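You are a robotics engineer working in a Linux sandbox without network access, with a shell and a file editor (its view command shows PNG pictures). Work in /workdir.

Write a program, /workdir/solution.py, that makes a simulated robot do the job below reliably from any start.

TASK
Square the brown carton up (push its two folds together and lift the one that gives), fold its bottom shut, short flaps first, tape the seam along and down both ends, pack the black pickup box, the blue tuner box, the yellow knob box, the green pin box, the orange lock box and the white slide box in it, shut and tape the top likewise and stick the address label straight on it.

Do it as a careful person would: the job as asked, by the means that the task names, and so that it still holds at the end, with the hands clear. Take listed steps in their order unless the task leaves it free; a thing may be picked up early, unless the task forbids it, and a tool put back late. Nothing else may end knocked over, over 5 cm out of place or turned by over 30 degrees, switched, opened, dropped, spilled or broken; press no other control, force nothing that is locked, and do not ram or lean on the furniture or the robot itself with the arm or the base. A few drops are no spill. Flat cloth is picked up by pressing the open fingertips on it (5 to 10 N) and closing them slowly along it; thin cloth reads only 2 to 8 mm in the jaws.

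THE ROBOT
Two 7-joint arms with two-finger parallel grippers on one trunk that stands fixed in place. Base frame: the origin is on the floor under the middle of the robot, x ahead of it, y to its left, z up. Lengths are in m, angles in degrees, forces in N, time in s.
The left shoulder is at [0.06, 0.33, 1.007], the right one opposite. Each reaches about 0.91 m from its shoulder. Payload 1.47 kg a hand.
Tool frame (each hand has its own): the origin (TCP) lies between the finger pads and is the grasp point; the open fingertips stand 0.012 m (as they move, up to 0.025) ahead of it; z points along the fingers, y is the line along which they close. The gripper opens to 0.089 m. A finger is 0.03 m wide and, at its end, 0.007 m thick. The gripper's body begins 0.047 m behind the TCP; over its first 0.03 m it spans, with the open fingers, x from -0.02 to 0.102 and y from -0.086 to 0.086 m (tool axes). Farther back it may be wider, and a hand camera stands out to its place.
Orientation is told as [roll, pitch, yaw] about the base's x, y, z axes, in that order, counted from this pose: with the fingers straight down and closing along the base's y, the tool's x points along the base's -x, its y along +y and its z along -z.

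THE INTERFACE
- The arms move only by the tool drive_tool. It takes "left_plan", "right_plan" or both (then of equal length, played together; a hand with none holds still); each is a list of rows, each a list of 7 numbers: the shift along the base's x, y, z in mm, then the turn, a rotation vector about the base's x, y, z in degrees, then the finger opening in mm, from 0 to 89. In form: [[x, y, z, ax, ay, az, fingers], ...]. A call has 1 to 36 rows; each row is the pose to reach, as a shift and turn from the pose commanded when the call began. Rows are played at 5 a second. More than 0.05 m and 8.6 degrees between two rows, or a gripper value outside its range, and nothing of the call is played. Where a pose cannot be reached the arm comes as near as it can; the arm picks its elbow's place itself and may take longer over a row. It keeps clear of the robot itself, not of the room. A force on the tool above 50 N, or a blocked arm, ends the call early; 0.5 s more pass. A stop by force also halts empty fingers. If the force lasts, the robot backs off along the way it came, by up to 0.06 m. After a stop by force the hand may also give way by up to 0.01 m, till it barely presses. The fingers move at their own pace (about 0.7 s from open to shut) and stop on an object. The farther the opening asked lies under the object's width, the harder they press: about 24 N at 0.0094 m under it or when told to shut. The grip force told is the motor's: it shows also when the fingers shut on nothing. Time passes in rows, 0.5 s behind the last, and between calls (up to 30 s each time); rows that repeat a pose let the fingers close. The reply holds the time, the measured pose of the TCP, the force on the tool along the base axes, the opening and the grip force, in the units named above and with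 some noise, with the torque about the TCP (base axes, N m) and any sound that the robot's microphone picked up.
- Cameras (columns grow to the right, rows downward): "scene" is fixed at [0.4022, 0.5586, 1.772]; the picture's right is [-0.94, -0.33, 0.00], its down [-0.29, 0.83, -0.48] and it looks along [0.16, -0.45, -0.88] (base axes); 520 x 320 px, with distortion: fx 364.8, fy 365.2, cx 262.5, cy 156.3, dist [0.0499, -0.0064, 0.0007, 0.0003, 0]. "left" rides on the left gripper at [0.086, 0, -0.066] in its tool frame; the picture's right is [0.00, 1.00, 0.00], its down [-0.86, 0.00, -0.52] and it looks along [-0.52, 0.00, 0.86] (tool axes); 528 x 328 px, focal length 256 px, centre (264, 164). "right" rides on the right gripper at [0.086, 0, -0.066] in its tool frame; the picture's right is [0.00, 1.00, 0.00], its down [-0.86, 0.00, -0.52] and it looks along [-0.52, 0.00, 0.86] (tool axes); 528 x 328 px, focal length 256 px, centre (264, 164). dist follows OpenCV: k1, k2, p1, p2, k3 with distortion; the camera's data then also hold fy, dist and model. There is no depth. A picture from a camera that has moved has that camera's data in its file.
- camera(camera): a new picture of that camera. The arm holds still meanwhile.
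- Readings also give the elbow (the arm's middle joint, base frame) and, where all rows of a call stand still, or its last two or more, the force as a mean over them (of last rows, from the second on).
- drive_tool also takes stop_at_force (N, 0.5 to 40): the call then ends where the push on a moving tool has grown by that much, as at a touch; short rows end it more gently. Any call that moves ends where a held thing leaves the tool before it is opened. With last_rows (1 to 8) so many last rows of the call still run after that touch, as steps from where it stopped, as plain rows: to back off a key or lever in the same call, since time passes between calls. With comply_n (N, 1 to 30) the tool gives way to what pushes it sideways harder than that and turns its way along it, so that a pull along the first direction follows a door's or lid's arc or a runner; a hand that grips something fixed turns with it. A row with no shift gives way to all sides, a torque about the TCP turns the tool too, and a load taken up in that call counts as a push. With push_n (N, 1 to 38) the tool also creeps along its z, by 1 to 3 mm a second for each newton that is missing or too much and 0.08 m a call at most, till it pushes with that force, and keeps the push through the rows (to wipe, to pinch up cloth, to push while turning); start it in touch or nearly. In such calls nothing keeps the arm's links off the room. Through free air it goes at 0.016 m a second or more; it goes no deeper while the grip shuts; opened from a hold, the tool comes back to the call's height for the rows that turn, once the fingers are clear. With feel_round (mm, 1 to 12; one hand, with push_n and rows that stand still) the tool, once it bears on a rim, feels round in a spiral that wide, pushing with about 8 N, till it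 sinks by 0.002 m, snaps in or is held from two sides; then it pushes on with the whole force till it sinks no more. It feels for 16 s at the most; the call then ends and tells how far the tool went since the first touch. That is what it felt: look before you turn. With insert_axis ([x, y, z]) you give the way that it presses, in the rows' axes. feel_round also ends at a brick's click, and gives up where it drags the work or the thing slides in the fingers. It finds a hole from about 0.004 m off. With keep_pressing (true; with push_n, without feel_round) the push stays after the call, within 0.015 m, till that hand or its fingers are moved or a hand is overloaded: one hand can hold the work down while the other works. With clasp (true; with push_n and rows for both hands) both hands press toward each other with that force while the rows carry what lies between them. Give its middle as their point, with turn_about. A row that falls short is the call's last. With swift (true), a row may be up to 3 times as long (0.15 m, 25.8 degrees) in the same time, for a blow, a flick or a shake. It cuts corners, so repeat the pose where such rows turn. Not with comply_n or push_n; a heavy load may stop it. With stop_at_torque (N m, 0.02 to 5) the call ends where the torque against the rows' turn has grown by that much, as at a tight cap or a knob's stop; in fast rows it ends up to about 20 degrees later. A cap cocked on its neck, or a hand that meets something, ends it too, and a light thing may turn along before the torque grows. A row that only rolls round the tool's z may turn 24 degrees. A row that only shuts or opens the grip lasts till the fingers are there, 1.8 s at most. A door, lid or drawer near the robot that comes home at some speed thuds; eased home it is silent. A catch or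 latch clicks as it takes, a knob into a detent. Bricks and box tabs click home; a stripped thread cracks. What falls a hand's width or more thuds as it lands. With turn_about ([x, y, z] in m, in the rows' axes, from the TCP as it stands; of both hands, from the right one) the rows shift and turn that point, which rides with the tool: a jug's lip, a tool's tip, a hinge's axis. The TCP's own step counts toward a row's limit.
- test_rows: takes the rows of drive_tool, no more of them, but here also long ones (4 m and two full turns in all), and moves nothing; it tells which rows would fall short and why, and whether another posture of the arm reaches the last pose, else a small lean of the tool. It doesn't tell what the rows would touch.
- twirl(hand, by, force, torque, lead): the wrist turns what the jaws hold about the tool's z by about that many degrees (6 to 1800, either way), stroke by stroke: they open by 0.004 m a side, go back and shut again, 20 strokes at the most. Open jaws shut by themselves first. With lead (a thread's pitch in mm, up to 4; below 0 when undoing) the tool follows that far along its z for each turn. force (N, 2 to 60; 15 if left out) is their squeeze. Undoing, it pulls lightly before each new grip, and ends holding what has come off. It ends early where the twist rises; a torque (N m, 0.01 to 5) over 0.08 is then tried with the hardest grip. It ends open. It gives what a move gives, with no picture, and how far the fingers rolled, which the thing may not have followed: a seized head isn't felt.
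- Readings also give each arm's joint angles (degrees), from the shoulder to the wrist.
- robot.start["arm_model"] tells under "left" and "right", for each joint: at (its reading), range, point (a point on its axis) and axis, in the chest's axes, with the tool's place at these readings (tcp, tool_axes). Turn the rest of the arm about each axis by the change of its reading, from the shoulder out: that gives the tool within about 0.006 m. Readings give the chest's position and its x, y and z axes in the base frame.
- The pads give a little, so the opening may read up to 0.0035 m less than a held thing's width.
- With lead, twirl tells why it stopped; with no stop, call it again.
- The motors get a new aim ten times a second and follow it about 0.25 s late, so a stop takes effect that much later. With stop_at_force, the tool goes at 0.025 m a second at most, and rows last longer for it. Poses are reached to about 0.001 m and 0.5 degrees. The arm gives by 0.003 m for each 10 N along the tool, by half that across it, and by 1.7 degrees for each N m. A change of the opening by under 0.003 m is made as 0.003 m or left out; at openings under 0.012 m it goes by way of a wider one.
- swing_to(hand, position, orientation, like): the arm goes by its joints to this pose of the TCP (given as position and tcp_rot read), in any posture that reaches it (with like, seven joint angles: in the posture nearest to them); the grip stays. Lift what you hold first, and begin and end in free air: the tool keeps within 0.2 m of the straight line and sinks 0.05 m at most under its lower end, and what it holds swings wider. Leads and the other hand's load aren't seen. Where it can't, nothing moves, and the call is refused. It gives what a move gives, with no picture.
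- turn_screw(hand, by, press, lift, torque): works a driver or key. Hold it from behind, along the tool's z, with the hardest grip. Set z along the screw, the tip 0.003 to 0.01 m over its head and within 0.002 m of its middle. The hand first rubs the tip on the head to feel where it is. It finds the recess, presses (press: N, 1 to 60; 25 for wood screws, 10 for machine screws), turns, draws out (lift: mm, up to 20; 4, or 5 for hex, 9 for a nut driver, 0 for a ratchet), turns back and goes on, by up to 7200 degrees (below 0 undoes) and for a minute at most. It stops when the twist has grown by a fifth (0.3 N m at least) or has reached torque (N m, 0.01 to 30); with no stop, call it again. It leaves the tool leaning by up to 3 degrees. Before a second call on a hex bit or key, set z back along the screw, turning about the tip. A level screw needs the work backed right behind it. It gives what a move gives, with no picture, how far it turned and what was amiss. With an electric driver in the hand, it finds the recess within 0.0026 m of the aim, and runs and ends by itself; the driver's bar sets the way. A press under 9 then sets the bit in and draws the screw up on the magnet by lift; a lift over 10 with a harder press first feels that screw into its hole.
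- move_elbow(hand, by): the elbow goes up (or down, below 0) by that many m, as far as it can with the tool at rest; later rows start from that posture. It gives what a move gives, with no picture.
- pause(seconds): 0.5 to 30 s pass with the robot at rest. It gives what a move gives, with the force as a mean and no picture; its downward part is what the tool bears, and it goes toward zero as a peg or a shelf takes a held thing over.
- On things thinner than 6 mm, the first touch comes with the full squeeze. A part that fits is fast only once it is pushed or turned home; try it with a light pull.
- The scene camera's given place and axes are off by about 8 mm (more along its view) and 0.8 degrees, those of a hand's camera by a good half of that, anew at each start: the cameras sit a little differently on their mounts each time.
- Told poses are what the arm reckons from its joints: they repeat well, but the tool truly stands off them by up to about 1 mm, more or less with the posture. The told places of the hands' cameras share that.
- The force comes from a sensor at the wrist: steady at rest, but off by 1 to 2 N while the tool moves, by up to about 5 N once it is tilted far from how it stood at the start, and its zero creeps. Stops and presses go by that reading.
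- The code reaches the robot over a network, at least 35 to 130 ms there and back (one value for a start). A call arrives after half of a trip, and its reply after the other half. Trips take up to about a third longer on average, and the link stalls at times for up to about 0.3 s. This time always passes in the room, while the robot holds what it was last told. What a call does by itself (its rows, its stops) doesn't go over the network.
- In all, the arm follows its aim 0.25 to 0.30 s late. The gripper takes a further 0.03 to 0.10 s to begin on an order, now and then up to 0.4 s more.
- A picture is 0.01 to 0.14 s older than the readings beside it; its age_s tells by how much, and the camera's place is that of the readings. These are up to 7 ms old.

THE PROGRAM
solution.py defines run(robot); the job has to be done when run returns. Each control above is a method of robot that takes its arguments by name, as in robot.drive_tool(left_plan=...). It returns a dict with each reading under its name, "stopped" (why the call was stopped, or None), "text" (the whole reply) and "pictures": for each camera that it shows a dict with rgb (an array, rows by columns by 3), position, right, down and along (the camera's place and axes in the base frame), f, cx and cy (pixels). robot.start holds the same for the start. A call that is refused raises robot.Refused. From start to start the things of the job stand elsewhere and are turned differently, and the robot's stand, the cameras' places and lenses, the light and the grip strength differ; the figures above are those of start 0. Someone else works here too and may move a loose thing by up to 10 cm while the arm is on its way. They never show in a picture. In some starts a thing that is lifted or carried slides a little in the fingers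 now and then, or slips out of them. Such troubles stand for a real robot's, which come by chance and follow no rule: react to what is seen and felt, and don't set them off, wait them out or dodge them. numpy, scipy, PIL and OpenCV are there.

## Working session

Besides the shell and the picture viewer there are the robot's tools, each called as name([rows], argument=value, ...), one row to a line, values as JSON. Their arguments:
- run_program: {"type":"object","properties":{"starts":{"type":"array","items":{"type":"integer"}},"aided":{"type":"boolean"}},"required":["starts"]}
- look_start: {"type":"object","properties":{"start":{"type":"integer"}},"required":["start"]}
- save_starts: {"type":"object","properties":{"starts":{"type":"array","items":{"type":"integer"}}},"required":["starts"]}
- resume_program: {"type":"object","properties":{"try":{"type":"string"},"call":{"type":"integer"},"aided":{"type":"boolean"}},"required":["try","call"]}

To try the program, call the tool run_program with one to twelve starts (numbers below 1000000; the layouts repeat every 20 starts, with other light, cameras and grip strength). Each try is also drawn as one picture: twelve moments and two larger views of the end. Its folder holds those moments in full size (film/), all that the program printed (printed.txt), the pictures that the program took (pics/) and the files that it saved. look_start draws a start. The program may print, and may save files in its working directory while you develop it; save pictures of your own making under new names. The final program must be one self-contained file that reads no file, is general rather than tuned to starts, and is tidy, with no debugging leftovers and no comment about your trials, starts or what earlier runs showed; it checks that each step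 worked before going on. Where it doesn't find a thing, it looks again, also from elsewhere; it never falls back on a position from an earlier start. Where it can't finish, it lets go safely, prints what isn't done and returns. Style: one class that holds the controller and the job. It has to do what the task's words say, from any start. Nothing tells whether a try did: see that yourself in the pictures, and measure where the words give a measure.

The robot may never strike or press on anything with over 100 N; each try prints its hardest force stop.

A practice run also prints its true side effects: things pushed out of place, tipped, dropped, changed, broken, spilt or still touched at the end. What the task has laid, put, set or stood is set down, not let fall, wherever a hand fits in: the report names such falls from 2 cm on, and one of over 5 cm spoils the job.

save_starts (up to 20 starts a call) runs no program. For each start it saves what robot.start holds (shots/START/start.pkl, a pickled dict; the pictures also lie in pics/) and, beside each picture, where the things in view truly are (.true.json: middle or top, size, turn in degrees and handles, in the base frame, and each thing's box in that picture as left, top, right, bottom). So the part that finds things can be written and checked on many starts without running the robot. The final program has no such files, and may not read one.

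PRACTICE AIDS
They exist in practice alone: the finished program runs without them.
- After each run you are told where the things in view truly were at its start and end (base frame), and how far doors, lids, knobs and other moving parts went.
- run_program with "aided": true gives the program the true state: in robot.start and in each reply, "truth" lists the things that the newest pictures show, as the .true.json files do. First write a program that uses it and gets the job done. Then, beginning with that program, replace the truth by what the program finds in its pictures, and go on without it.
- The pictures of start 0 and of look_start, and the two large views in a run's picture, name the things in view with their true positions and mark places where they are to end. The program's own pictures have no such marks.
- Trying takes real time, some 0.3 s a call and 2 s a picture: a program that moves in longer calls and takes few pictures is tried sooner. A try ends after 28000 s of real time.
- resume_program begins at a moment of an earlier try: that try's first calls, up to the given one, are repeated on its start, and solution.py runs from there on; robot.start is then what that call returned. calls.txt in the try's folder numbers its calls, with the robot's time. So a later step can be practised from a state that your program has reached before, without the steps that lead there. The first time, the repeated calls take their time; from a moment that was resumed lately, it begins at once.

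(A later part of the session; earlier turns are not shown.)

```bash
cd /workdir; sed -n 1,420p job.py
```

```text
from eyes import *

# ---------------------------------------------------------------- how the job is done

FOLD = HALF_LENGTH + HALF_WIDTH - CARD
# How the hands stand at the folds (offset along the fold, lean), and how high and slanted the right one holds its fold.
STANCES = {'left': [(-0.01, lean) for lean in (0, 12, 24)], 'right': [(-0.01, 0)]}
HOLDS = [(0.0065, 8), (0.002, 1), (0.008, 8), (0.003, -6)]
# How the left hand takes the carton by a long flap: offset along it, slant, and the camera's side.
PINCHES = [(offset, slant, 1) for offset in (-0.045, -0.07) for slant in (30, 40, 20, 50)]
STRIP, LABEL_SPOT = 0.02, vec(0, -0.03, SHUT)

ROLLER, ROLLER_RADIUS = vec(0.140, -0.049, 0), 0.012
# Where the roller's axle passes the carton: beyond its ends, over its top, and at the tape's tails.
END, TOP, TAIL, MIDWAY = OUTER[0] + ROLLER_RADIUS + 0.002, SHUT + ROLLER_RADIUS + 0.005, SHUT - 0.054, -0.015
GUN_HULL = np.vstack([(HANDLE + GUN_EDGES[1]) * [1, 1, side] for side in (1, -1)])
GUN_BLOCKS = {'handle': ((-0.08, -0.019, 0), (0.068, 0.011, 0.017)), 'roll': ((0.038, 0.007, 0), (0.053, 0.053, 0.029)),
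              'nose': ((0.09, -0.035, 0), (0.063, 0.027, 0.029))}
AT_THE_GUN = dict.fromkeys([*GUN_BLOCKS, 'clutter'], 0)


class Job(Eyes):

    # ------------------------------------------------------------ the job

    def steps(self):
        def shut(end):
            return [(f'fold the short {end} flaps', self.fold_short_flaps), (f'fold the long {end} flaps', self.fold_long_flaps),
                    (f'tape the {end} from one end', self.tape_half), ('put the tape gun back', self.end_taping),
                    *[('give the carton a quarter turn', functools.partial(self.turn_carton, quarter)) for quarter in (1, 0)],
                    (f'tape the {end} from the other end', self.tape_half), ('put the tape gun back', self.end_taping)]

        return [('find the things', self.survey), ('square the carton up', self.square_up), ('stand it up', self.stand_up),
                *shut('bottom'), ('lay it on its side', self.lay_on_side), ('set it upright', self.set_upright),
                ('spread its flaps', self.spread_flaps), *[(f'pack the {name} box', functools.partial(self.pack, name)) for name in BOXES],
                *shut('top'), ('take the label', self.take_label), ('stick the label on', self.stick_label),
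                ('smooth the label', self.smooth_label)]

    def run(self):
        steps = self.steps()
        for k, (what, step) in enumerate(steps):
            if not self.insist(what, step):
                print('Not done:', ', '.join(what for what, _ in steps[k:]))
                break
        self.insist('clear the hands', self.finish)

    def insist(self, what, step):
        """Does the step, and after a mishap begins it again with a new look and in other postures. Tells whether it got done."""
        for attempt in range(8):
            self.whim = min(attempt, 3) / 2
            try:
                if attempt:
                    self.recover()
                step()
                return True
            except (RuntimeError, self.robot.Refused) as mishap:
                print(f'Could not {what}: {mishap}')
        return False

    def confirm(self, name, place, seen):
        """Stops the step if a thing isn't seen at its place, unless a new look has just found it there again."""
        if not seen and np.linalg.norm(place - self.doubted) > 0.005:
            self.doubted = place
            raise RuntimeError(f'{name} is not where it was')

    def recover(self):
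        self.free_hands()
        if 'carton' in self.blocks:
            self.see_carton()

    def free_hands(self):
        """Sets down what the hands carry, but for the label, and takes them off the work."""
        for hand in HANDS:
            self.resync(hand)
        self.still_held()
        self.lay_gun_down()
        carrying = [hand for hand in self.busy if hand != self.label_hand]
        if carrying:
            self.play({hand: [shifted(self.aim[hand], -0.2 * Z)] for hand in carrying}, step=0.006, stop_at_force=4, loose=True)
            self.let_go(*carrying)
        for hand in HANDS:
            if self.aim[hand][0][2] < TABLE + 0.3:
                self.go(hand, backed(self.aim[hand], 0.03), shifted(backed(self.aim[hand], 0.03), 0.07 * Z), step=0.015, loose=True)

    def finish(self):
        self.label_hand = None
        self.put_gun_back()
        self.park(*HANDS)

    def survey(self):
        """Finds the things of the job, and chooses the place to work on the carton."""
        def found(name, find, target, reach):
            first = find(pictures, target, reach)
            return self.search(name, lambda others, _: find(others, target, reach), target) if first is None else first

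        self.blocks = {'bench': (vec(0.9, 0, TABLE), 0, vec(0.65, 1.0, 0.25))}
        pictures = self.calibrate(self.survey_pictures())
        del self.blocks['bench']
        self.set_label(found('the label', self.find_label, vec(0.7, -0.05, FEEDER_TOP), (0.22, 0.3)))
        label = self.label
        self.blocks['leaflet'] = at_height(label + vec(0.16, 0.24, 0), TABLE + 0.1), 0, vec(0.06, 0.13, 0.125)
        self.blocks['clutter'] = at_height(label + 0.35 * X, TABLE + 0.05), 0, vec(0.3, 0.7, 0.05)
        self.set_gun(found('the tape gun', self.find_gun, at_height(label + vec(-0.13, -0.4, 0), TABLE), (0.3, 0.35)))
        self.set_carton(found('the carton', lambda others, target, reach: self.find_carton(others, [vec(*target[:2], -72, 2, 0, 0, 0, 0, 1, 0)], reach),
                              at_height(label + vec(-0.18, -0.17, 0), TABLE), 0.12))
        for name in BOXES:
            self.blocks[name] = found(f'the {name} box', functools.partial(self.find_box, name), at_height(label + vec(-0.17, 0.17, 0), TABLE), (0.19, 0.33))
        footprints = [corners(centre[None], turn(Z, heading)[None], half[None])
                      for centre, heading, half in (self.blocks[name] for name in (*BOXES, 'carton'))]
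        self.bare_table = cv2.convexHull(np.float32(footprints).reshape(-1, 3)[:, :2].copy())
        spot = at_height(label + vec(np.interp(label[0], [0.62, 0.82], [-0.17, -0.225]), -0.135, 0), 0)
        self.work_place = spot, np.interp(label[0], [0.62, 0.8], [-72, -57])

    def set_label(self, label):
        self.label, self.label_axes = label[0], turn(Z, label[1])
        self.blocks['feeder'] = at_height(self.label + 0.053 * self.label_axes[:, 0], TABLE + 0.041), label[1], vec(0.06, 0.06, 0.041)

    # ------------------------------------------------------------ squaring and folding the carton

    def set_carton(self, state):
        """Notes how the carton stands, and the room that it takes."""
        self.state, self.heading, self.shear, self.lying = state, state[2], state[3], state[8]
        self.along, self.across = level(self.heading), level(self.heading + 90)
        centres, axes, halves = carton_slabs(state[None])
        self.panels = centres[0], axes[0], halves
        self.middle, points = centres[0, :4].mean(0), corners(*self.panels)
        self.blocks['carton'] = bounding_block(points[[0, 1, 2, 3, 8, 9, 10, 11]], self.heading)
        self.blocks['flaps'] = bounding_block(points[4:8], self.heading)

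    def changed(self, **changes):
        """The carton's state with those changes."""
        state = self.state.copy()
        for name, value in changes.items():
            state[STATE[name]] = value[:2] if name == 'place' else value
        return state

    def see_carton(self, **changes):
        """Looks for the carton, expecting it as last seen but for the changes, or as before or after a turn."""
        def find(pictures, reach):
            self.watch_boxes(pictures)
            return self.find_carton(pictures, self.turning or [self.state], reach)

        self.set_carton(self.changed(**changes))
        self.set_carton(self.search('the carton', find, self.middle + 0.03 * Z * (not self.lying)))
        self.turning = []

    def see_box(self, name):
        place = self.blocks[name][0]
        self.blocks[name] = self.search(f'the {name} box', lambda pictures, reach: self.find_box(name, pictures, place, (reach, reach)), place)

    def best_hand(self, path, options, **touched):
        """The lowest cost at which one of the hands can play its path alone, and that hand."""
        return min((self.choose(path, {hand: options[hand]}, **touched)[0], hand) for hand in HANDS)

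    def approach(self, path, options, **touched):
        """Brings the hands to the first poses of their paths at the carton, and makes sure that it is still there."""
        chosen = self.enter(path, options, carton=0, flaps=0, **touched)
        self.confirm('the carton', self.middle, self.carton_is_there())
        return chosen

    def on_carton(self, along, across, up):
        return self.middle + along * self.along + across * self.across + up * Z

    def both(self, pose, values, **options):
        """Plays pose(hand, value) for the values with both hands."""
        return self.play({hand: [pose(hand, value) for value in values] for hand in HANDS}, **options)

    def fold_pose(self, hand, stance, hold, angle=2, squeeze=0.0, up=0.0):
        """Shut fingers against a fold of the lying carton while its walls stand at that angle."""
        (offset, lean), (height, slant) = stance, hold
        height, slant = np.interp(angle, [16, 45], [height, 0]), np.interp(angle, [16, 45], [slant, 0])
        u, a, low = self.along, self.across, TABLE - self.middle[2]
        tilt, lift = np.interp(angle, [35, 85], [2, 52]), np.interp(angle, [45, 85], [0, 0.012])
        if hand == 'left':
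            axes = frame(sind(tilt) * u + cosd(tilt) * (sind(lean) * a - cosd(lean) * Z), u)
            corner = self.on_carton(squeeze - FOLD - 0.03 * cosd(tilt), offset, low + 0.0015 + lift + 0.007 * sind(lean))
        else:
            axes = frame(-sind(slant) * u - cosd(slant) * Z, -u)
            rise = angle - math.degrees(math.asin((0.03 * (sind(tilt) - sind(2)) + lift) / 0.21))
            corner = self.on_carton(FOLD - 0.14 * (1 - cosd(rise)) - squeeze, offset,
                                    low + height - 0.08 * max(squeeze, 0) + 0.14 * (sind(rise) - sind(2)))
        tip = corner - SIDE[hand] * 0.015 * axes[:, 0]
        return tip + up * Z - axes[:, 2] * tip_lead(0), axes, 0

    def squaring_path(self, hand, stance):
        return ([self.fold_pose(hand, stance, HOLDS[0], 2, squeeze, up) for squeeze, up in ((-0.008, 0.06), (-0.008, 0))]
                + [self.fold_pose(hand, stance, HOLDS[0], angle) for angle in (35, 60, 85, 105, 70, 40)])

    def make_room(self):
        """Slides the flat carton, if need be, to where the fingers fit in beside both of its folds."""
        start = self.state
        others = [block for name, block in self.blocks.items() if name not in ('carton', 'flaps')]
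        outline = np.array([(x, y, 0, 0) for x in np.linspace(-FOLD, FOLD, 24) for y in np.linspace(-OPEN, OPEN, 16)])
        fingers = np.array([(side * (FOLD + out), -0.01, 0.015, 0.02) for side in (1, -1) for out in (0.01, 0.025)])

        def room(shape, state):
            placed = np.column_stack([at_height(state, TABLE + 0.01) + shape[:, :3] @ turn(Z, state[2]).T, shape[:, 3]])
            return min(block_gap(placed, block) for block in others)

        def cost(move):
            return (shortfall(room(fingers, start + move), 0.02) + shortfall(room(outline, start + move), 0.012)
                    + np.linalg.norm(move) / 0.08 + 0.8 * move.any())

        ways = []
        for move in sorted((np.pad(vec(x, y) / 100, (0, 8)) for x in range(-12, 13, 2) for y in range(-12, 13, 2)), key=cost)[:60]:
            if ways and cost(move) + 0.6 > min(way[0] for way in ways):
                break
            self.set_carton(start + move)
            squaring = self.choose(self.squaring_path, STANCES, carton=0, flaps=0)[0]
            self.set_carton(self.half_open())
            ways.append((cost(move) + (squaring + self.choose(self.raising_path, {'left': PINCHES}, carton=0, flaps=0)[0]) / 3, move))
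        self.set_carton(start)
        move = min(ways, key=lambda way: way[0])[1]
        print('   room', len(ways), round(min(c for c, _ in ways), 1), (move[:2] * 1000).round(), room(fingers, start).round(3))
        if move.any():
            self.slide(self.on_carton(0.02, 0, 0.006), at_height(move, 0), 70, carton=0, flaps=0)
            self.see_carton(place=start + move)

    def slide(self, point, by, opening, **touched):
        """Draws a thing over the table under the open fingertips, which press on it at that point."""
        def path(hand, camera):
            press = touching(frame(-Z, level(self.heading + camera)), point, Z, opening)
            end = shifted(press, by + 0.004 * unit(by))
            return [shifted(press, 0.05 * Z), press, end, shifted(end, 0.05 * Z)]

        cameras = [90, -90, 0, 180]
        _, hand = self.best_hand(path, dict.fromkeys(HANDS, cameras), **touched)
        _, press, end, clear = path(hand, self.enter(path, {hand: cameras}, **touched)[hand])
        self.confirm('the carton', self.middle, self.carton_is_there())
        unloaded = self.force(hand)
        self.go(hand, shifted(press, 0.002 * Z), step=0.01)
        depth = self.press(hand, -Z, 9, unloaded, 0.0004)
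        self.go(hand, shifted(end, (0.002 - depth) * Z), step=0.004, rest=2)
        self.go(hand, clear, step=0.015)

    def half_open(self):
        """The state in which the flat carton comes to rest once its creases have been bent."""
        return self.changed(place=self.on_carton(-HALF_WIDTH * (1 - cosd(40)), 0, 0), shear=36)

    def square_up(self):
        """Pushes the folds together, lifts the right one and bends the creases past square."""
        def move(stops, **options):
            self.both(lambda hand, stop: self.fold_pose(hand, stance, hold, *stop), stops, **options)

        self.see_carton()
        if self.shear > 22:
            return
        self.make_room()
        stance = self.approach(self.squaring_path, STANCES)['left']
        for hold in HOLDS:
            squeeze = self.prise(move)
            if squeeze:
                break
        else:
            raise RuntimeError('the carton does not open')
        self.turning = [self.state, self.half_open()]
        move([(angle, np.interp(angle, [16, 40, 85], [squeeze, 0.007, 0])) for angle in (18, 21, *range(25, 106, 5))])
        self.wait(6)
        move([(angle,) for angle in range(100, 34, -5)] + [(35, -0.01), (35, -0.01, 0.1)])
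        self.set_carton(self.half_open())
        self.see_carton()
        if self.shear < 22:
            raise RuntimeError('the carton has fallen flat again')

    def prise(self, move):
        """Squeezes the flat carton and lifts one fold a little. Tells the squeeze if that has opened it, else lets go."""
        def span():
            tips = [self.measured(hand)[0] + tip_lead(0) * self.measured(hand)[1][:, 2] for hand in HANDS]
            return np.linalg.norm(tips[1] - tips[0])

        move([(2, -0.008, 0.012), (2, -0.008, 0.002)], step=0.02, rest=1)
        unloaded, squeeze = self.force('right'), 0
        move([(2, 0)], step=0.003)
        while (push := max((self.force('right') - unloaded) @ self.along, 0.75 * np.linalg.norm(self.force('left')))) < 30 and squeeze < 0.04:
            squeeze += (33 - push) * 0.00055
            move([(2, squeeze)], step=0.004, rest=1)
        flat = span()
        move([(angle, squeeze) for angle in (4, 6, 8, 10, 12, 14, 16)], rest=1)
        print(f'   square squeeze {1000*squeeze:.0f} push {push:.0f} -> {(self.force("right") - unloaded) @ self.along:.0f} shrink {1000*(flat-span()):.1f}')
        if flat - span() > 0.0016 and (self.force('right') - unloaded) @ self.along > 12:
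            return squeeze
        move([(angle, squeeze) for angle in (12, 8, 4, 2)] + [(2, -0.008, 0.002)], step=0.008)
        return None

    def pinch_upright(self, option, shear, to, heading):
        """Poses that pinch the carton's upper or far long flap and hold it upright with its middle at to."""
        offset, slant, camera = option
        back, out = (Z, -self.across) if self.lying else (self.across, Z)
        axes = frame(sind(slant) * self.along - cosd(slant) * out, camera * self.along)
        depth = np.interp(abs(slant), [40, 50], [0.015, 0.003])
        pinch = self.on_carton(offset + HALF_WIDTH * cosd(shear), 0, 0) + HALF_WIDTH * sind(shear) * back + (OPEN - depth) * out, axes, 0
        poses = [shifted(backed(opened(pinch, 50), 0.07), 0.02 * Z), opened(pinch, 50), pinch]
        high = at_height(self.middle, TABLE + 0.135)
        for share in np.linspace(0, 1, 5):
            rotation = turn(Z, share * (heading - self.heading)) @ turn(self.along, -90 * share * self.lying)
            poses.append(carried(pinch, self.middle, rotation, high + share * (to - high)))
        return poses

    def half_side(self, angle):
        """From the middle of the carton at the work place to the middle of its far wall, when sheared to that angle."""
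        return HALF_WIDTH * level(self.work_place[1] + angle)

    def sprung_shear(self):
        """Once it no longer bears its own weight, the lying carton springs open a little more."""
        return min(self.shear + 14 * self.lying, 90)

    def raising_path(self, hand, option):
        (spot, heading), shear, sprung = self.work_place, self.shear - 3 * self.lying, self.half_side(self.sprung_shear())
        poses = self.pinch_upright(option, shear, at_height(spot, TABLE + OPEN + 0.02) + sprung - self.half_side(shear), heading)
        return poses + [shifted(poses[-1], self.half_side(135) - sprung)]

    def stand_up(self):
        """Stands the half-open carton on its top flaps, and bends its creases past square so that it stays square."""
        (spot, heading), sprung, side = self.work_place, self.sprung_shear(), self.half_side
        standing, u = self.changed(place=spot, heading=heading, shear=sprung, lying=False), level(heading)

        def right_path(hand, option):
            offset, tilt, camera = option
            axes = frame(-cosd(tilt) * Z - sind(tilt) * u, camera * u)
            pinch = at_height(spot + offset * u, TABLE + 2 * OPEN + 0.005), axes, 0
            return [backed(opened(shifted(pinch, -side(sprung)), 54), 0.07)] + [shifted(pinch, -side(angle)) for angle in (sprung, 135)]

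        self.clear_place(carton_block(standing))
        poses = self.raising_path('left', self.approach(self.raising_path, {'left': PINCHES})['left'])
        self.go('left', poses[1], step=0.02)
        self.pinch('left')
        self.turning = [self.state, standing]
        self.go('left', *poses[3:-1], step=0.025, angle=6)
        self.set_carton(standing)
        options = [(offset, tilt, camera) for offset in (0.05, 0.06) for camera in (1, -1) for tilt in (20, 30, 10, 0)]
        option = self.enter(right_path, {'right': options}, carton=0, flaps=0)['right']
        self.go('right', opened(right_path('right', option)[1], 54), step=0.02)
        self.pinch('right')
        held = dict(self.aim)

        def pose(hand, angle):
            return shifted(held[hand], -SIDE[hand] * (side(angle) - side(sprung)))

        self.turning = [standing, self.changed(shear=88)]
        self.both(pose, np.linspace(sprung, 135, 19)[1:])
        self.wait(6)
        self.both(pose, np.linspace(135, 90, 10)[1:])
        self.both(lambda hand, down: shifted(pose(hand, 90), -down * Z), [0.012, 0.028], step=0.006, stop_at_force=4)
        self.let_go(*HANDS)
        self.see_carton(shear=88)
        if self.lying or abs(self.shear - 90) > 7:
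            raise RuntimeError('the carton does not stand square')

    def pinch(self, hand):
        self.hold(hand, 0, 1.5, 7, 'the flap')

    def let_go(self, *hands):
        self.release(30, *hands)
        self.play({hand: [backed(self.aim[hand], 0.07)] for hand in hands}, step=0.02, loose=True)

    def fold_short_flaps(self):
        """Folds both short flaps in at once, and far past flat, since they spring back."""
        def pose(hand, option, angle, up=0.0):
            tilt, lean, camera = option
            inward = -SIDE[hand] * self.along
            axes = frame(sind(tilt) * inward + sind(lean) * self.across - Z, camera * self.along)
            flap, normal = sind(angle) * inward + cosd(angle) * Z, sind(angle) * Z - cosd(angle) * inward
            point = self.on_carton(0, 0.001 * lean, SHORT_HINGE) - HALF_LENGTH * inward + np.interp(angle, [0, 90], [0.045, 0.036]) * flap
            return shifted(touching(axes, point + CARD / 2 * normal, normal), up * Z)

        def path(hand, option):
            return [pose(hand, option, -18, 0.06)] + [pose(hand, option, angle) for angle in (-15, 45, 100, 150)]

        options = {'left': [(tilt, lean, camera) for tilt, lean in ((21, 0), (30, 0), (30, 12)) for camera in (1, -1)],
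                   'right': [(tilt, lean, 1) for tilt, lean in ((21, 0), (10, 0), (0, 0), (0, 12))]}
        for _ in range(3):
            chosen = self.approach(path, options)
            self.both(lambda hand, angle: pose(hand, chosen[hand], angle), range(-15, 151, 15))
            self.wait(10)
            self.both(lambda hand, angle: pose(hand, chosen[hand], angle), range(140, 59, -10))
            self.both(lambda hand, up: pose(hand, chosen[hand], 60, up), [0.08])
            self.see_carton(short=85)
            if min(self.state[4:6]) > 82:
                return
        if min(self.state[4:6]) < 65:
            raise RuntimeError('a short flap has sprung back')

    def long_flap_pose(self, hand, option, angle, face, up=0.0):
        """Shut fingers against the outer (1) or inner (-1) face of a long flap; the left hand has the far one."""
        offset, tilt, camera = option
        inward = SIDE[hand] * self.across
        if hand == 'left':
            axes, lean, half = frame(sind(tilt) * self.along - cosd(tilt) * Z, camera * self.across), 0, 0.015
        else:
            axes, lean, half = frame(sind(tilt) * self.across - cosd(tilt) * Z, camera * self.along), -tilt, 0.007
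        slope = angle if (angle - lean) * face > 0 else lean
        normal = face * (sind(slope) * Z - cosd(slope) * inward)
        edge = self.on_carton(offset, 0, LONG_HINGE) - HALF_WIDTH * inward + FLAP * (sind(angle) * inward + cosd(angle) * Z)
        depth = 0.02 + half * abs(sind(slope - lean))
        return shifted(touching(axes, edge - depth * (sind(slope) * inward + cosd(slope) * Z) + CARD / 2 * normal, normal), up * Z)

    def bend_long_flaps(self, first, last, rest, hold, tilts):
        """Pushes both long flaps from the first angle to the last at once, and lets them back to about rest.

        Tells whether they gave way."""
        face = np.sign(last - first)

        def path(hand, option):
            return ([self.long_flap_pose(hand, option, first, face, 0.06)]
                    + [self.long_flap_pose(hand, option, angle, face) for angle in np.linspace(first, last, 4)])

        def pose(hand, angle, up=0.0):
            return self.long_flap_pose(hand, chosen[hand], angle, face, up)

        chosen = self.approach(path, {'left': [(-0.03, tilt, camera) for tilt in tilts for camera in (1, -1)],
                                      'right': [(-0.03, tilt, 1) for tilt in (35, 25)]})
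        self.both(pose, [first], step=0.02)
        if self.both(pose, np.linspace(first, last, 20)[1:], stop_at_force=16):
            self.recover()
            return False
        self.wait(hold)
        self.both(pose, np.linspace(last, rest, 8)[1:])
        self.both(lambda hand, up: pose(hand, rest, up), [0.07])
        self.see_carton(long=0.55 * last)
        return True
```

```bash
cd /workdir; sed -n 420,720p job.py
```

```text
        return True

    def fold_long_flaps(self):
        if not self.bend_long_flaps(min(self.state[6:8]) - 15, 96, 40, 3, (30, 40, 20)) and max(self.state[6:8]) < 25:
            self.fold_short_flaps()
        if min(self.state[6:8]) < 25:
            raise RuntimeError('a long flap still stands up')

    def spread_flaps(self):
        self.bend_long_flaps(max(*self.state[6:8], 0) + 10, -85, -30, 8, (28, 20))
        if max(self.state[6:8]) > -25:
            raise RuntimeError('a long flap is still in the way')

    # ------------------------------------------------------------ the tape

    def press(self, hand, direction, force, unloaded, give):
        """Goes on along direction, by give per missing newton, until the hand pushes with that force. Tells how far."""
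        gone, before = 0, math.inf
        for _ in range(12):
            missing = force + (self.force(hand) - unloaded) @ direction
            if abs(missing) < 0.17 * force:
                return gone
            yielding = 0.7 * before < missing < 0.5 * force and before > 0
            by = np.clip(missing * give * (2.5 if yielding else 1), -0.005, 0.005)
            if abs(gone + by) > 0.035:
                break
            self.shift(hand, by * direction, rest=1)
            gone, before = gone + by, missing
        raise RuntimeError('the hand finds nothing to press on')

    def set_gun(self, gun):
        """Notes where the tape gun is, as centre and axes, and the room that it takes."""
        self.gun = centre, axes = gun
        for name, (middle, half) in GUN_BLOCKS.items():
            middle, heading, half = bounding_block(centre + (middle + CORNERS * half) @ axes.T, heading_of(axes[:, 0]))
            self.blocks[name] = middle, None if name == 'roll' else heading, half

    def see_gun(self):
        def find(pictures, reach):
            seen.extend(pictures)
            return self.find_gun(pictures, place, (reach + 0.1,) * 2) or (self.find_fallen_gun(seen, place) if len(seen) > 4 else None)

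        place, seen = self.gun[0], []
        self.set_gun(self.search('the tape gun', find, place, ['right']))

    def gun_grasp(self, tilt=42, camera=1, back=0.052):
        """The pose that takes the gun by its handle from above. At the usual tilt, the handle's end comes to rest on the gripper."""
        centre, axes = self.gun
        nose, up = axes[:, 0], max([*axes.T[1:], *-axes.T[1:]], key=lambda side: side[2])
        tcp = centre + axes @ vec(-back, -0.019, 0.001)
        return at_height(tcp, max(tcp[2], TABLE + 0.028)), frame(sind(tilt) * nose - cosd(tilt) * up, camera * nose), 50 + 12 * abs(up @ axes[:, 1])

    def roller_pose(self, along, up):
        """The right hand's pose with the gun nose down, and its roller there over the carton's seam."""
        axes = np.column_stack([-Z, self.along, -self.across])
        return self.on_carton(along, 0, up) + axes @ (self.seat[0] - ROLLER), axes @ self.seat[1], 0

    def gun_route(self):
        """Poses that take the gun from its place to the carton's seam, so low that a fall would do little harm."""
        centre, axes = self.gun
        lying, upright = (centre + axes @ self.seat[0], axes @ self.seat[1], 0), self.roller_pose(END + 0.02, TAIL)
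        fingers = lying[1][:, 2] + upright[1][:, 2]
        half_way = (lying[0] + upright[0]) / 2, frame(fingers, np.cross(fingers, Z)), 0
        poses = [lying] + [between(a, b, share) for a, b in ((lying, half_way), (half_way, upright)) for share in (0.25, 0.5, 0.75, 1)]
        hull = (GUN_HULL - self.seat[0]) @ self.seat[1]
        return ([(at_height(tcp, TABLE + 0.02 - (hull @ axes[2]).min()), axes, 0) for tcp, axes, _ in poses]
                + [self.roller_pose(along, TOP + 0.012) for along in (END + 0.02, MIDWAY)])

    def see_gun_seat(self):
        """Notes how the tape gun sits in the hand. Tells whether that is good enough to work with."""
        slide = self.find_gun_seat()
        if slide is not None:
            self.seat = [part[0] for part in gun_seats(slide[None])]
        return slide is not None and abs(slide[0]) < 0.025 and slide[2] < 0.009 and abs(slide[3]) < 8

    def take_gun(self):
        """Takes the tape gun from below the right hand, and turns it nose down beside the carton."""
        gun = self.refind_gun()
        self.confirm('the tape gun', self.gun[0], gun)
        self.set_gun(gun or self.gun)
        self.go('right', self.gun_grasp(), step=0.02)
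        self.hold('right', 0, 19, 25, 'the handle')
        if not self.gun_place or math.dist(self.gun[0], self.gun_place[0]) > 0.025:
            self.gun_place = self.gun
        self.gun_is_out, self.seat = True, (GUN_HELD_AT, GUN_HELD_AXES)
        route = self.gun_route()
        self.set_gun(self.gun_place)
        self.go('right', route[0], step=0.01)
        self.go('right', *route[1:-2], self.roller_pose(END + 0.02, TAIL))
        if not self.see_gun_seat():
            raise RuntimeError('the tape gun has slid in the fingers')

    def lay_gun_down(self):
        """Takes the tape gun, if the hand has it, back along its route and lets go of it."""
        if self.seat and 'right' in self.busy:
            for last, guard in ((-2, {}), (-3, {'stop_at_force': 8}), (0, {})):
                self.see_gun_seat()
                route, (tcp, axes, _) = self.gun_route(), self.aim['right']
                nearest = np.argmin([math.dist(tcp, pose[0]) + np.linalg.norm(turn_between(axes, pose[1])) / 300 for pose in route])
                self.go('right', *route[last:nearest + 1][::-1], step=0.03, **guard)
            self.go('right', shifted(route[0], -0.03 * Z), step=0.004, stop_at_force=5)
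            self.release(45, 'right')
            self.go('right', shifted(backed(self.aim['right'], 0.04), 0.08 * Z))
        self.seat = None

    def put_gun_back(self):
        """Lays the tape gun down, and sees to it that it lies where it was taken from."""
        self.free_hands()
        for _ in range(8):
            if not self.gun_is_out:
                return
            self.see_gun()
            self.gun_is_out = (math.dist(self.gun[0], self.gun_place[0]) > 0.02
                               or np.linalg.norm(turn_between(self.gun[1], self.gun_place[1])) > 10)
            if self.gun_is_out:
                self.drag_gun()
        raise RuntimeError('the tape gun is not at its place')

    def drag_gun(self):
        """Draws the tape gun over the table until its roll is at its place, and turns it about the roll.

        From its back it is rolled onto its rim, and from there past the point where it tips onto its plate.
        Where the hand does not fit at its handle, it is slid a little way by its roll."""
        (centre, axes), hub = self.gun, HUB * [1, 1, 0]
        heading, pitch, roll = Rotation.from_matrix(axes).as_euler('ZYX', degrees=True)
        start, end = (gun[0] + gun[1] @ hub for gun in (self.gun, self.gun_place))
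        rolling = wrap((0 if abs(roll) < 45 else math.copysign(35, roll) if abs(roll) < 135 else -100) - roll)
        angle = np.clip(wrap(heading_of(self.gun_place[1][:, 0]) - heading), -90, 90)

        def gun(swing, share):
            turned = Rotation.from_euler('ZYX', vec(heading, pitch, roll) + share * vec(swing, -pitch, rolling), degrees=True).as_matrix()
            return at_height(start + share * (end - start) - turned @ hub, TABLE + 0.002 - (GUN_HULL @ turned[2]).min()), turned

        def room(swing):
            hull = np.vstack([place + GUN_HULL @ turned.T for place, turned in (gun(swing, 0.5), gun(swing, 1))])
            return block_gap(np.pad(hull, ((0, 0), (0, 1))), self.blocks['carton'])

        def path(hand, option):
            grasp = self.gun_grasp(*option[1:], 0.07)
            return [backed(grasp, 0.08), grasp] + [carried(opened(grasp, 0), centre, turned @ axes.T, place)
                                                   for place, turned in (gun(option[0], share) for share in np.linspace(0, 1, 5))]

        swings = [angle] if abs(roll) < 45 else sorted(range(-90, 91, 45), key=lambda swing: abs(swing - angle))
        options = [(swing, tilt, camera) for swing in [swing for swing in swings if room(swing) > 0] or swings
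                   for tilt in (20, 0, 35, -15) for camera in (1, -1)]
        touched = {**AT_THE_GUN, 'roll': 2}
        if self.choose(path, {'right': options}, **touched)[0] > 30:
            self.slide(start + (0.03 + 0.025 * abs(sind(roll))) * Z, 0.08 * unit(at_height(end - start, 0)), 24, **AT_THE_GUN)
            return
        option = self.enter(path, {'right': options}, **touched)['right']
        poses = path('right', option)
        self.go('right', poses[1], step=0.015, stop_at_force=12)
        self.hold('right', 0, 18, 42, 'the handle')
        self.go('right', *poses[2:], step=0.015, angle=5)
        self.set_gun(gun(option[0], 1))
        self.release(self.width('right') + 22, 'right')
        self.go('right', backed(self.aim['right'], 0.08), step=0.01, loose=True)

    def tape_half(self):
        """Rolls tape up the right end and past the middle of the seam, while the left hand holds the long flaps down."""
        def hold(option, up, opening=40):
            tilt, camera = option
            axes = frame(sind(tilt) * self.along - cosd(tilt) * Z, camera * self.along)
            return touching(axes, self.on_carton(-0.07, 0, SHUT + up), Z, opening)

        def path(hand, option):
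            if hand == 'left':
                return [hold(option, 0.08, 60)] + [hold(option, 0)] * len(route)
            return [shifted(self.gun_grasp(), 0.1 * Z)] + route

        self.put_gun_back()
        self.see_gun()
        self.seat = GUN_HELD_AT, GUN_HELD_AXES
        route = self.gun_route()
        option = self.approach(path, {'left': [(tilt, camera) for camera in (1, -1) for tilt in (30, 40, 20)], 'right': [0]}, **AT_THE_GUN)['left']
        self.go('left', hold(option, 0.05, 60), rest=2)
        bare = self.force('left')
        self.go('left', hold(option, -0.002), step=0.005)
        self.press('left', -Z, 11, bare, 0.0005)
        self.take_gun()
        unloaded = self.force('right')
        self.go('right', self.roller_pose(END + 0.012, TAIL), step=0.01)
        self.go('right', self.roller_pose(END, TAIL), step=0.006)
        depth = self.roll((END, TAIL), (END, SHUT - 0.005), -self.along, 5.5, unloaded)
        corner = [(END - depth, SHUT + 0.004), (OUTER[0] - 0.002, SHUT + 0.013), (OUTER[0] - 0.007, TOP + 0.003), (OUTER[0] - 0.012, TOP)]
        self.go('right', *[self.roller_pose(*stop) for stop in corner], step=0.003)
        self.roll(corner[-1], (MIDWAY, TOP), -Z, 8, unloaded)
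        self.play({'left': [hold(option, 0.012)], 'right': [self.roller_pose(MIDWAY, TOP + 0.012)]}, step=0.008, rest=3)
        print('   flaps push', (self.force('left') - bare).round(1))
        if (self.force('left') - bare)[2] > 3:
            raise RuntimeError('the tape does not hold the flaps down')
        self.set_carton(self.changed(short=90, long=90))

    def end_taping(self):
        self.put_gun_back()
        self.see_carton()

    def roll(self, first, last, direction, force, unloaded):
        """Rolls from first to last (along, up), pressed in by as much as gives the force. Tells how much that is.

        The tape is heard to rip off its roll every few centimetres."""
        rips = self.rips
        depth = self.press('right', direction, force, unloaded, 0.0005 if direction[2] else 0.0015)
        for along, up in np.linspace(first, last, math.ceil(math.dist(first, last) / 0.026) + 1)[1:]:
            self.go('right', shifted(self.roller_pose(along, up), depth * direction), step=0.006, rest=1)
            push = (unloaded - self.force('right')) @ direction  # dbg
            print(f'[{1000*along:.0f},{1000*up:.0f} d{1000*depth:.0f} {push:.0f}N{"*" * self.reply["text"].count("rip,") + "*" * ("heard: rip" in self.reply["text"])}]', end=' ')
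            depth += self.press('right', direction, force, unloaded, 0.0007)
        print('rips', self.rips - rips)
        if self.rips - rips < math.dist(first, last) // 0.03:
            raise RuntimeError('the tape does not run off its roll')
        return depth

    def turn_carton(self, quarter):
        """Turns the carton across (1) or along (0) its usual heading, with a push at each of two opposite corners.

        The fingertips roll along the walls meanwhile, and bring the carton back toward the work place."""
        (spot, heading), (depth, width) = self.work_place, np.roll(OUTER, quarter)
        drift = at_height(spot - self.middle, 0)
        drift /= max(1, np.linalg.norm(drift) / 0.03)
        turned = self.changed(place=self.middle + drift, heading=heading + 90 * quarter)

        def pose(hand, option, left, out=-0.002, up=0.0):
            swing, tilt, camera = option
            lean, normal = SIDE[hand] * level(heading + swing), SIDE[hand] * level(heading - left)
            lever = width - 0.028 - 0.012 * math.radians(angle - left)
            point = self.on_carton(0, 0, SHUT - 0.025 + up) + (1 - left / angle) * drift + (depth + out) * normal + lever * np.cross(Z, normal)
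            return touching(frame(-sind(tilt) * lean - cosd(tilt) * Z, turn(Z, camera) @ lean), point, normal)

        def path(hand, option):
            return [pose(hand, option, angle, 0.012, 0.06)] + [pose(hand, option, left) for left in np.linspace(angle, 0, 5)]

        angle = wrap(turned[2] - self.heading - 60, 180) + 60
        if angle > 12:
            self.clear_place((self.middle + drift / 2, None, vec(np.linalg.norm(OUTER), 0, OPEN)))
            options = [(swing, tilt, camera) for swing, tilt in ((-45, 25), (-25, 35), (-65, 35), (-20, 50)) for camera in (0, 90, -90, 180)]
            chosen = self.approach(path, dict.fromkeys(HANDS, options))
            self.turning = [self.state, self.changed(heading=turned[2] - angle / 2), turned]
            for stops, step in (([(angle, 0.012)], 0.015), ([(left,) for left in np.linspace(angle, 0, 25)], 0.004), ([(0, 0.012), (0, 0.012, 0.06)], 0.015)):
                self.both(lambda hand, stop: pose(hand, chosen[hand], *stop), stops, step=step)
            self.turning = []
            self.see_carton(place=turned, heading=turned[2])
        self.set_carton(self.changed(heading=turned[2] + wrap(self.heading - turned[2], 180)))
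        if abs(self.heading - turned[2]) > 15:
            raise RuntimeError('the carton has not turned')

    # ------------------------------------------------------------ turning the carton over

    def lay_on_side(self):
        """Clasps the carton's ends and lays it down with its shut bottom away from the robot."""
        if self.lying:
            return
        u, a, pivot, heading = self.along, self.across, self.on_carton(0, 0, 0.006), -90
        to = at_height(self.work_place[0] + 0.035 * level(heading + 90), TABLE + OUTER[1])

        def path(hand, option, gap=-0.006):
            swing, tilt, camera = option
            inward = -SIDE[hand] * u
            axes = frame(cosd(tilt) * (sind(swing) * a - cosd(swing) * Z) + sind(tilt) * inward, camera * inward)
            clasp = touching(axes, pivot - (OUTER[0] + gap) * inward, -inward, 50)
            poses = [shifted(clasp, 0.03 * Z - 0.04 * inward), shifted(clasp, -0.012 * inward), clasp]
            for share in np.linspace(0, 1, 5):
                rotation = turn(Z, share * (heading - self.heading)) @ turn(u, -90 * share)
                poses.append(carried(clasp, pivot, rotation, at_height(pivot + share * (to - pivot), pivot[2] + 0.04)))
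            down = carried(clasp, pivot, rotation, to)
            clear = shifted(down, 0.025 * SIDE[hand] * level(heading))
            return poses + [down, clear, shifted(clear, 0.1 * Z)]

        options = [(swing, *way) for way in ((30, -1), (20, -1), (45, -1), (60, 1), (70, 1)) for swing in (55, 70, 40, 85)]
        laid = self.changed(place=to - 0.006 * level(heading + 90), heading=heading, shear=90, short=0, long=0, lying=True, taped=True)
        self.clear_place(carton_block(laid))
        chosen = self.approach(path, {'left': options, 'right': options})
        poses = {hand: path(hand, chosen[hand]) for hand in HANDS}
        self.turning = [self.state, laid]
        for first, last, step in ((1, 2, 0.02), (2, 3, 0.003), (3, 8, 0.015), (8, 9, 0.008), (9, 11, 0.015)):
            self.play({hand: poses[hand][first:last] for hand in HANDS}, step=step, angle=6)
        self.set_carton(laid)
        self.see_carton()
        if not self.lying:
            raise RuntimeError('the carton has not turned over')

    def set_upright(self):
        """Takes the lying carton by its upper long flap and stands it on its bottom."""
        spot, heading = self.work_place
        for _ in range(11):
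            if np.linalg.norm((spot - 0.005 * Y - SHOULDER['left'])[:2]) < 0.795:
                spot = spot - 0.005 * Y
        self.work_place, upright = (spot, heading), self.changed(place=spot, heading=heading, lying=False)

        def path(hand, option):
            poses = self.pinch_upright(option, 90, at_height(spot, TABLE + SHUT + 0.05), heading)
            return poses + [shifted(poses[-1], -0.035 * Z)]

        ways = {'right': [(0, slant, camera) for slant in (0, -20, 20, -40) for camera in (1, -1)],
                'left': [(-0.02, slant, camera) for slant in (30, 45, 15) for camera in (1, -1)]}
        self.clear_place(carton_block(upright))
        _, hand = self.best_hand(path, ways, carton=0, flaps=0)
        poses = path(hand, self.approach(path, {hand: ways[hand]})[hand])
        self.go(hand, poses[1], step=0.02)
        self.pinch(hand)
        self.turning = [self.state, upright]
```

```bash
cd /workdir; sed -n 720,990p job.py
```

```text
        self.turning = [self.state, upright]
        self.go(hand, *poses[3:], step=0.025, angle=6)
        self.shift(hand, -0.03 * Z, step=0.005, stop_at_force=4)
        self.let_go(hand)
        self.set_carton(upright)
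        self.see_carton()
        if self.lying:
            raise RuntimeError('the carton has fallen over')

    # ------------------------------------------------------------ packing

    def box_grasp(self, block, span, side, tilt, offset=0.0):
        """The pose that holds a box across one of its two level axes, with the camera on either side."""
        centre, heading, half = block
        camera = side * level(heading + 90 * (1 - span))
        axes, width = frame(sind(tilt) * camera - cosd(tilt) * Z, camera), 2000 * half[span]
        return centre + offset * camera + (half[2] - 0.014) * Z - axes[:, 2] * tip_lead(width), axes, width

    def carrying_path(self, block, grasp, margin, to, rotation, height):
        """Poses that take up a box, carry it at that height and set it down, turned, with its centre at to."""
        place, wide = carried(grasp, block[0], rotation, to), min(89, grasp[2] + margin)
        start, end = shifted(grasp, height * Z), shifted(place, (height + block[0][2] - to[2]) * Z)
        return [opened(backed(grasp, 0.07), wide), opened(grasp, wide),
                *[between(start, end, share) for share in np.linspace(0, 1, 5)], place]

    def best_way(self, name, place, path, options, **touched):
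        """The lowest cost at which a hand can take the box along the path to the place, and what carry needs for that."""
        cost, hand = self.best_hand(path, dict.fromkeys(HANDS, options), **touched, **{name: 0})
        return cost, (name, place, hand, path, options, touched)

    def packing_way(self, name, block):
        _, span, slot, floor, offset, tilt = BOXES[name]
        place = at_height(self.on_carton(*slot, 0), TABLE + floor + block[2][2]), self.heading + 90 * span, block[2]

        def path(hand, option):
            side, margin = option
            grasp = self.box_grasp(block, span, side, tilt, offset)
            return self.carrying_path(block, grasp, margin, place[0], turn(Z, self.heading + 90 - heading_of(grasp[1][:, 0])), 0.185)

        return self.best_way(name, place, path, [(side, margin) for margin in (20, 11) for side in (1, -1)], carton=2, flaps=2)

    def is_tipped(self, name):
        return self.blocks[name][2][2] != BOXES[name][0][2] / 2

    def moving_way(self, name, keep_clear, later_cost):
        """The cheapest way to set a box, face up, on a free spot of the table away from the block keep_clear."""
        block, half, tipped = self.blocks[name], vec(*BOXES[name][0]) / 2, self.is_tipped(name)
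        others = [other for key, other in self.blocks.items() if key != name] + [keep_clear]
        heading = block[1] + 90 * (block[2][0] != half[0])
        low, high = self.bare_table[:, 0].min(0), self.bare_table[:, 0].max(0)
        places = [(vec(x, y, TABLE + half[2]), heading + angle, half)
                  for x in np.arange(low[0], high[0], 0.025) for y in np.arange(low[1], high[1], 0.025)
                  if cv2.pointPolygonTest(self.bare_table, (x, y), True) > 0.025 for angle in (0, 45, -45, 90)]
        options = [(0, side, 62, 18) for side in (1, -1)] if tipped else [
            (span, side, tilt, margin) for tilt, margin in ((20, 18), (40, 18), (0, 12), (55, 12))
            for span in (1, 0) for side in (1, -1) if half[span] < 0.039]

        def merit(place):
            room = min(apart(place, other) for other in others)
            reach = max(np.linalg.norm((place[0] - SHOULDER[hand])[:2]) for hand in HANDS)
            return min(room, 0.04) + min(apart(place, keep_clear), 0.11) / 3 - max(reach, 0.62) / 5 - (room < 0.006)

        best = math.inf, None
        for place in sorted(places, key=merit, reverse=True)[:90:3]:
            def path(hand, option, place=place):
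                span, side, tilt, margin = option
                grasp = self.box_grasp(block, span, side, tilt)
                rotation = turn(Z, place[1] - heading) @ turn(grasp[1][:, 1], 90 * tipped * np.sign(np.cross(Z, grasp[1][:, 0]) @ grasp[1][:, 1]))
                return self.carrying_path(block, grasp, margin, place[0], rotation, 0.05)

            later = later_cost(place) if merit(place) > -0.5 else math.inf
            if later < 6:
                cost, way = self.best_way(name, place, path, options)
                best = min(best, (cost + later, way), key=lambda one: one[0])
                if best[0] < 5:
                    break
        return best

    def clear_place(self, place):
        """Moves away the boxes that lie where the carton is to go."""
        for name in self.boxes():
            if apart(self.blocks[name], place) < 0.012:
                self.see_box(name)
                print('   clearing', name, apart(self.blocks[name], place))
                cost, way = self.moving_way(name, place, lambda _: 0)
                if way:
                    self.carry(*way)

    def has_fallen_in(self, name):
        """Whether a box that has left the fingers lies in the carton: seen there whole, or in part and nowhere else."""
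        pictures = self.look(self.middle, 0.4, other_way=1)
        found = self.find_box(name, pictures, self.blocks[name][0], (0.2, 0.2))
        inside = top_points((at_height(self.middle, TABLE + 0.03), self.heading, vec(*OUTER, 0)), 40)
        return apart(found or self.blocks[name], self.blocks['carton']) < -0.005 and colour_share(pictures, name, inside, self.panels).mean() > 0.01

    def pack(self, name):
        if name not in self.fallen or not self.has_fallen_in(name):
            self.put_in(name)
        del self.blocks[name]

    def put_in(self, name):
        """Takes the box to its place in the carton; if that suits the arms better, by way of another spot on the table."""
        self.see_box(name)
        cost, way = (math.inf, None) if self.is_tipped(name) else self.packing_way(name, self.blocks[name])
        if cost > 6:
            moving_cost, moving = self.moving_way(name, self.blocks['carton'], lambda place: self.packing_way(name, place)[0])
            print(f'   {name}: direct {cost:.1f}, relay {moving_cost:.1f}', moving and moving[2])
            if moving_cost < cost:
                self.carry(*moving)
                cost, way = self.packing_way(name, self.blocks[name])
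        if cost > 40:
            raise RuntimeError('no hand can take it there')
        self.carry(*way)

    def carry(self, name, place, hand, path, options, touched):
        """Takes the box along the path, sets it down gently and makes sure that it is at its place."""
        poses = path(hand, self.enter(path, {hand: options}, **touched, **{name: 0})[hand])
        self.confirm(f'the {name} box', self.blocks[name][0], self.box_is_at(name, self.pictures(hand), self.blocks[name], 0.007))
        width = poses[-1][2]
        self.go(hand, poses[1], step=0.02, stop_at_force=12)
        self.hold(hand, width - 10, width - 5, width + 3, 'the box')
        self.fallen.add(name)
        poses = [opened(pose, width - 10) for pose in poses]
        try:
            self.go(hand, *poses[2:-1], step=0.025)
            if not self.go(hand, shifted(poses[-1], 0.016 * Z), step=0.02, stop_at_force=8):
                self.go(hand, shifted(poses[-1], -0.008 * Z), step=0.003, stop_at_force=3)
        finally:
            self.blocks[name] = at_height(self.aim[hand][0], TABLE + place[2][2]), *place[1:]
        self.release(width + 7, hand)
        self.go(hand, opened(poses[-2], width + 7), step=0.02)
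        self.blocks[name] = place
        if not self.box_is_at(name, self.pictures(hand), place, 0.012):
            raise RuntimeError(f'the {name} box is not at its place')
        self.fallen.discard(name)

    # ------------------------------------------------------------ the label

    def label_pinch(self, option):
        """The pose that pinches the strip of the label that hangs over the feeder's lip."""
        swing, offset, camera = option
        strip = self.label_axes @ turn(Y, 15)
        axes = strip @ frame(level(swing), camera * level(swing + 90))
        tip = self.label - STRIP / 2 * self.label_axes[:, 0] + strip @ vec(-0.0015 - 0.015 * abs(sind(swing)), offset, 0)
        return tip - tip_lead(0) * axes[:, 2], axes, 0

    def laying_path(self, hand, spot):
        """Poses that set the far edge of the label on the carton and unroll the rest of it about that edge."""
        toward = -SIDE[hand] * self.along
        rotation = turn(Z, heading_of(toward)) @ turn(Y, 35) @ self.label_axes.T
        edge = spot + 1.5 * STRIP * toward
        arc = [edge + 1.97 * STRIP * (sind(angle) * Z - cosd(angle) * toward) for angle in (50, 40, 30, 20, 11)]
        return [carried(self.label_grasp, self.label - STRIP / 2 * self.label_axes[:, 0], rotation, point) for point in [arc[0] + 0.05 * Z] + arc]

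    def peel(self, hand, option):
        """Pinches the label here and there a little above its plane, with a light pull each time. Tells whether it has left its backing."""
        ahead = self.label_axes[:, 0]
        for _ in range(14):
            pinch = self.label_pinch(option + self.random.uniform(-1, 1, 3) * (5, 0.005, 0))
            self.label_grasp = shifted(pinch, self.random.uniform(-0.001, 0.002) * ahead)
            grasp = shifted(self.label_grasp, self.random.uniform(0.0025, 0.005) * Z)
            for _ in range(2):
                self.resync(hand)
                self.go(hand, opened(grasp, 24), step=0.01, rest=2)
            unloaded = self.force(hand)
            self.grip(hand, 0)
            free = abs(self.force(hand) - unloaded)[2] < 1.5
            for by in (0.0015, 0.0025):
                if free:
                    self.shift(hand, -by * ahead, rest=2)
                    free = abs((self.force(hand) - unloaded) @ ahead) < 1
            print(f'{(1000 * (grasp[0] - pinch[0])[::2]).round(1)} w{self.width(hand):.1f}', end=' ')
            if free and self.width(hand) > 0.1:
                return True
            self.go(hand, grasp)
            self.grip(hand, 24)
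        self.go(hand, backed(self.aim[hand], 0.05))
        return False

    def take_label(self):
        def path(hand, option):
            pinch = self.label_pinch(option)
            return [opened(backed(pinch, 0.05), 24), opened(pinch, 24), shifted(pinch, self.label_axes @ vec(-0.03, 0, 0.08))]

        if self.label_hand in self.busy:
            return
        place = self.label
        self.set_label(self.search('the label', lambda pictures, reach: self.find_label(pictures, place, (reach, reach)), place))
        ways = [(-15, 0.012), (15, -0.012), (0, 0), (-28, 0.018), (28, -0.018)]
        for _ in range(3):
            options = [(*way, camera) for way in ways for camera in (1, -1)]
            _, hand = self.best_hand(path, dict.fromkeys(HANDS, options), feeder=0)
            option = self.enter(path, {hand: options}, feeder=0)[hand]
            if self.peel(hand, option):
                break
            ways.remove(option[:2])
        else:
            raise RuntimeError('the label does not come off its backing')
        self.label_hand, self.busy[hand] = hand, (0.1, 5)
        self.shift(hand, self.label_axes @ vec(-0.02, 0, 0.02), step=0.005)
        self.shift(hand, self.label_axes @ vec(-0.01, 0, 0.06), step=0.015)

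    def lay_label(self, hand):
        """Lays the label on the carton, and pins it there with the other hand while the fingers come off its glue."""
        other, toward, spot = HANDS[hand == 'left'], -SIDE[hand] * self.along, self.on_carton(*LABEL_SPOT)
        poses = self.laying_path(hand, spot)

        def pin(option, up):
            tilt, camera = option
            axes = frame(-sind(tilt) * toward - cosd(tilt) * Z, camera * self.across)
            return touching(axes, spot + (0.018 - 0.007 * cosd(tilt) + 0.3 * up) * toward + up * Z, Z)

        def path(which, option):
            return poses if which == hand else [pin(option, 0.07)] * 5 + [pin(option, 0)]

        option = self.approach(path, {hand: [0], other: [(tilt, camera) for tilt in (40, 50) for camera in (1, -1)]})[other]
        self.go(hand, poses[1], step=0.01)
        self.go(hand, *poses[2:], step=0.004, rest=1)
        self.go(other, pin(option, 0.012), step=0.015, rest=2)
        unloaded = self.force(other)
        self.go(other, pin(option, 0), step=0.003)
        self.press(other, -Z, 8, unloaded, 0.0005)
        self.wait(2)
        self.release(8, hand)
        self.go(hand, backed(self.aim[hand], 0.028), step=0.003)
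        self.go(hand, backed(self.aim[hand], 0.06))
        self.go(other, pin(option, 0.07), step=0.015)

    def see_stuck_label(self):
        """The middle of the label on the carton, where it has to lie straight."""
        self.see_carton()
        top = self.on_carton(0, 0, SHUT + 0.001)
        centre, heading, _ = self.search('the label', lambda pictures, _: self.find_label(pictures, top, (0.11, 0.11), 'wood'), top)
        print('   label at', ((centre - top) @ turn(Z, self.heading) * 1000).round(), wrap(heading - self.heading, 180))
        if abs(wrap(heading - self.heading, 90)) > 10:
            raise RuntimeError('the label is askew')
        return at_height(centre, top[2] - 0.001)

    def stick_label(self):
        if self.label_hand in self.busy:
            self.lay_label(self.label_hand)
        self.label = self.see_stuck_label()

    def smooth_label(self):
        """Presses the label down all over with upright fingertips."""
        def dab(option, along, across, up):
            tilt, camera = option
            axes = frame(sind(tilt) * self.along - cosd(tilt) * Z, camera * self.across)
            return touching(axes, self.label + along * self.along + across * self.across + up * Z, Z)

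        def path(hand, option):
            return [dab(option, 0, 0, 0.05), dab(option, -0.022, 0.02, 0), dab(option, 0.022, -0.02, 0)]

        options = [(tilt, camera) for tilt in (0, 8, -8) for camera in (1, -1)]
        _, hand = self.best_hand(path, dict.fromkeys(HANDS, options), carton=0, flaps=0)
        option = self.enter(path, {hand: options}, carton=0, flaps=0)[hand]
        unloaded = self.force(hand)
        for along in (0, 0.011, -0.011, 0.022, -0.022):
            for across in (0.02, -0.02):
                self.go(hand, dab(option, along, across, 0.025), step=0.015)
                self.go(hand, dab(option, along, across, -0.002), step=0.005)
                self.press(hand, -Z, 8, unloaded, 0.0004)
                self.wait(1)
                self.shift(hand, 0.028 * Z, step=0.015)
        self.see_stuck_label()
```

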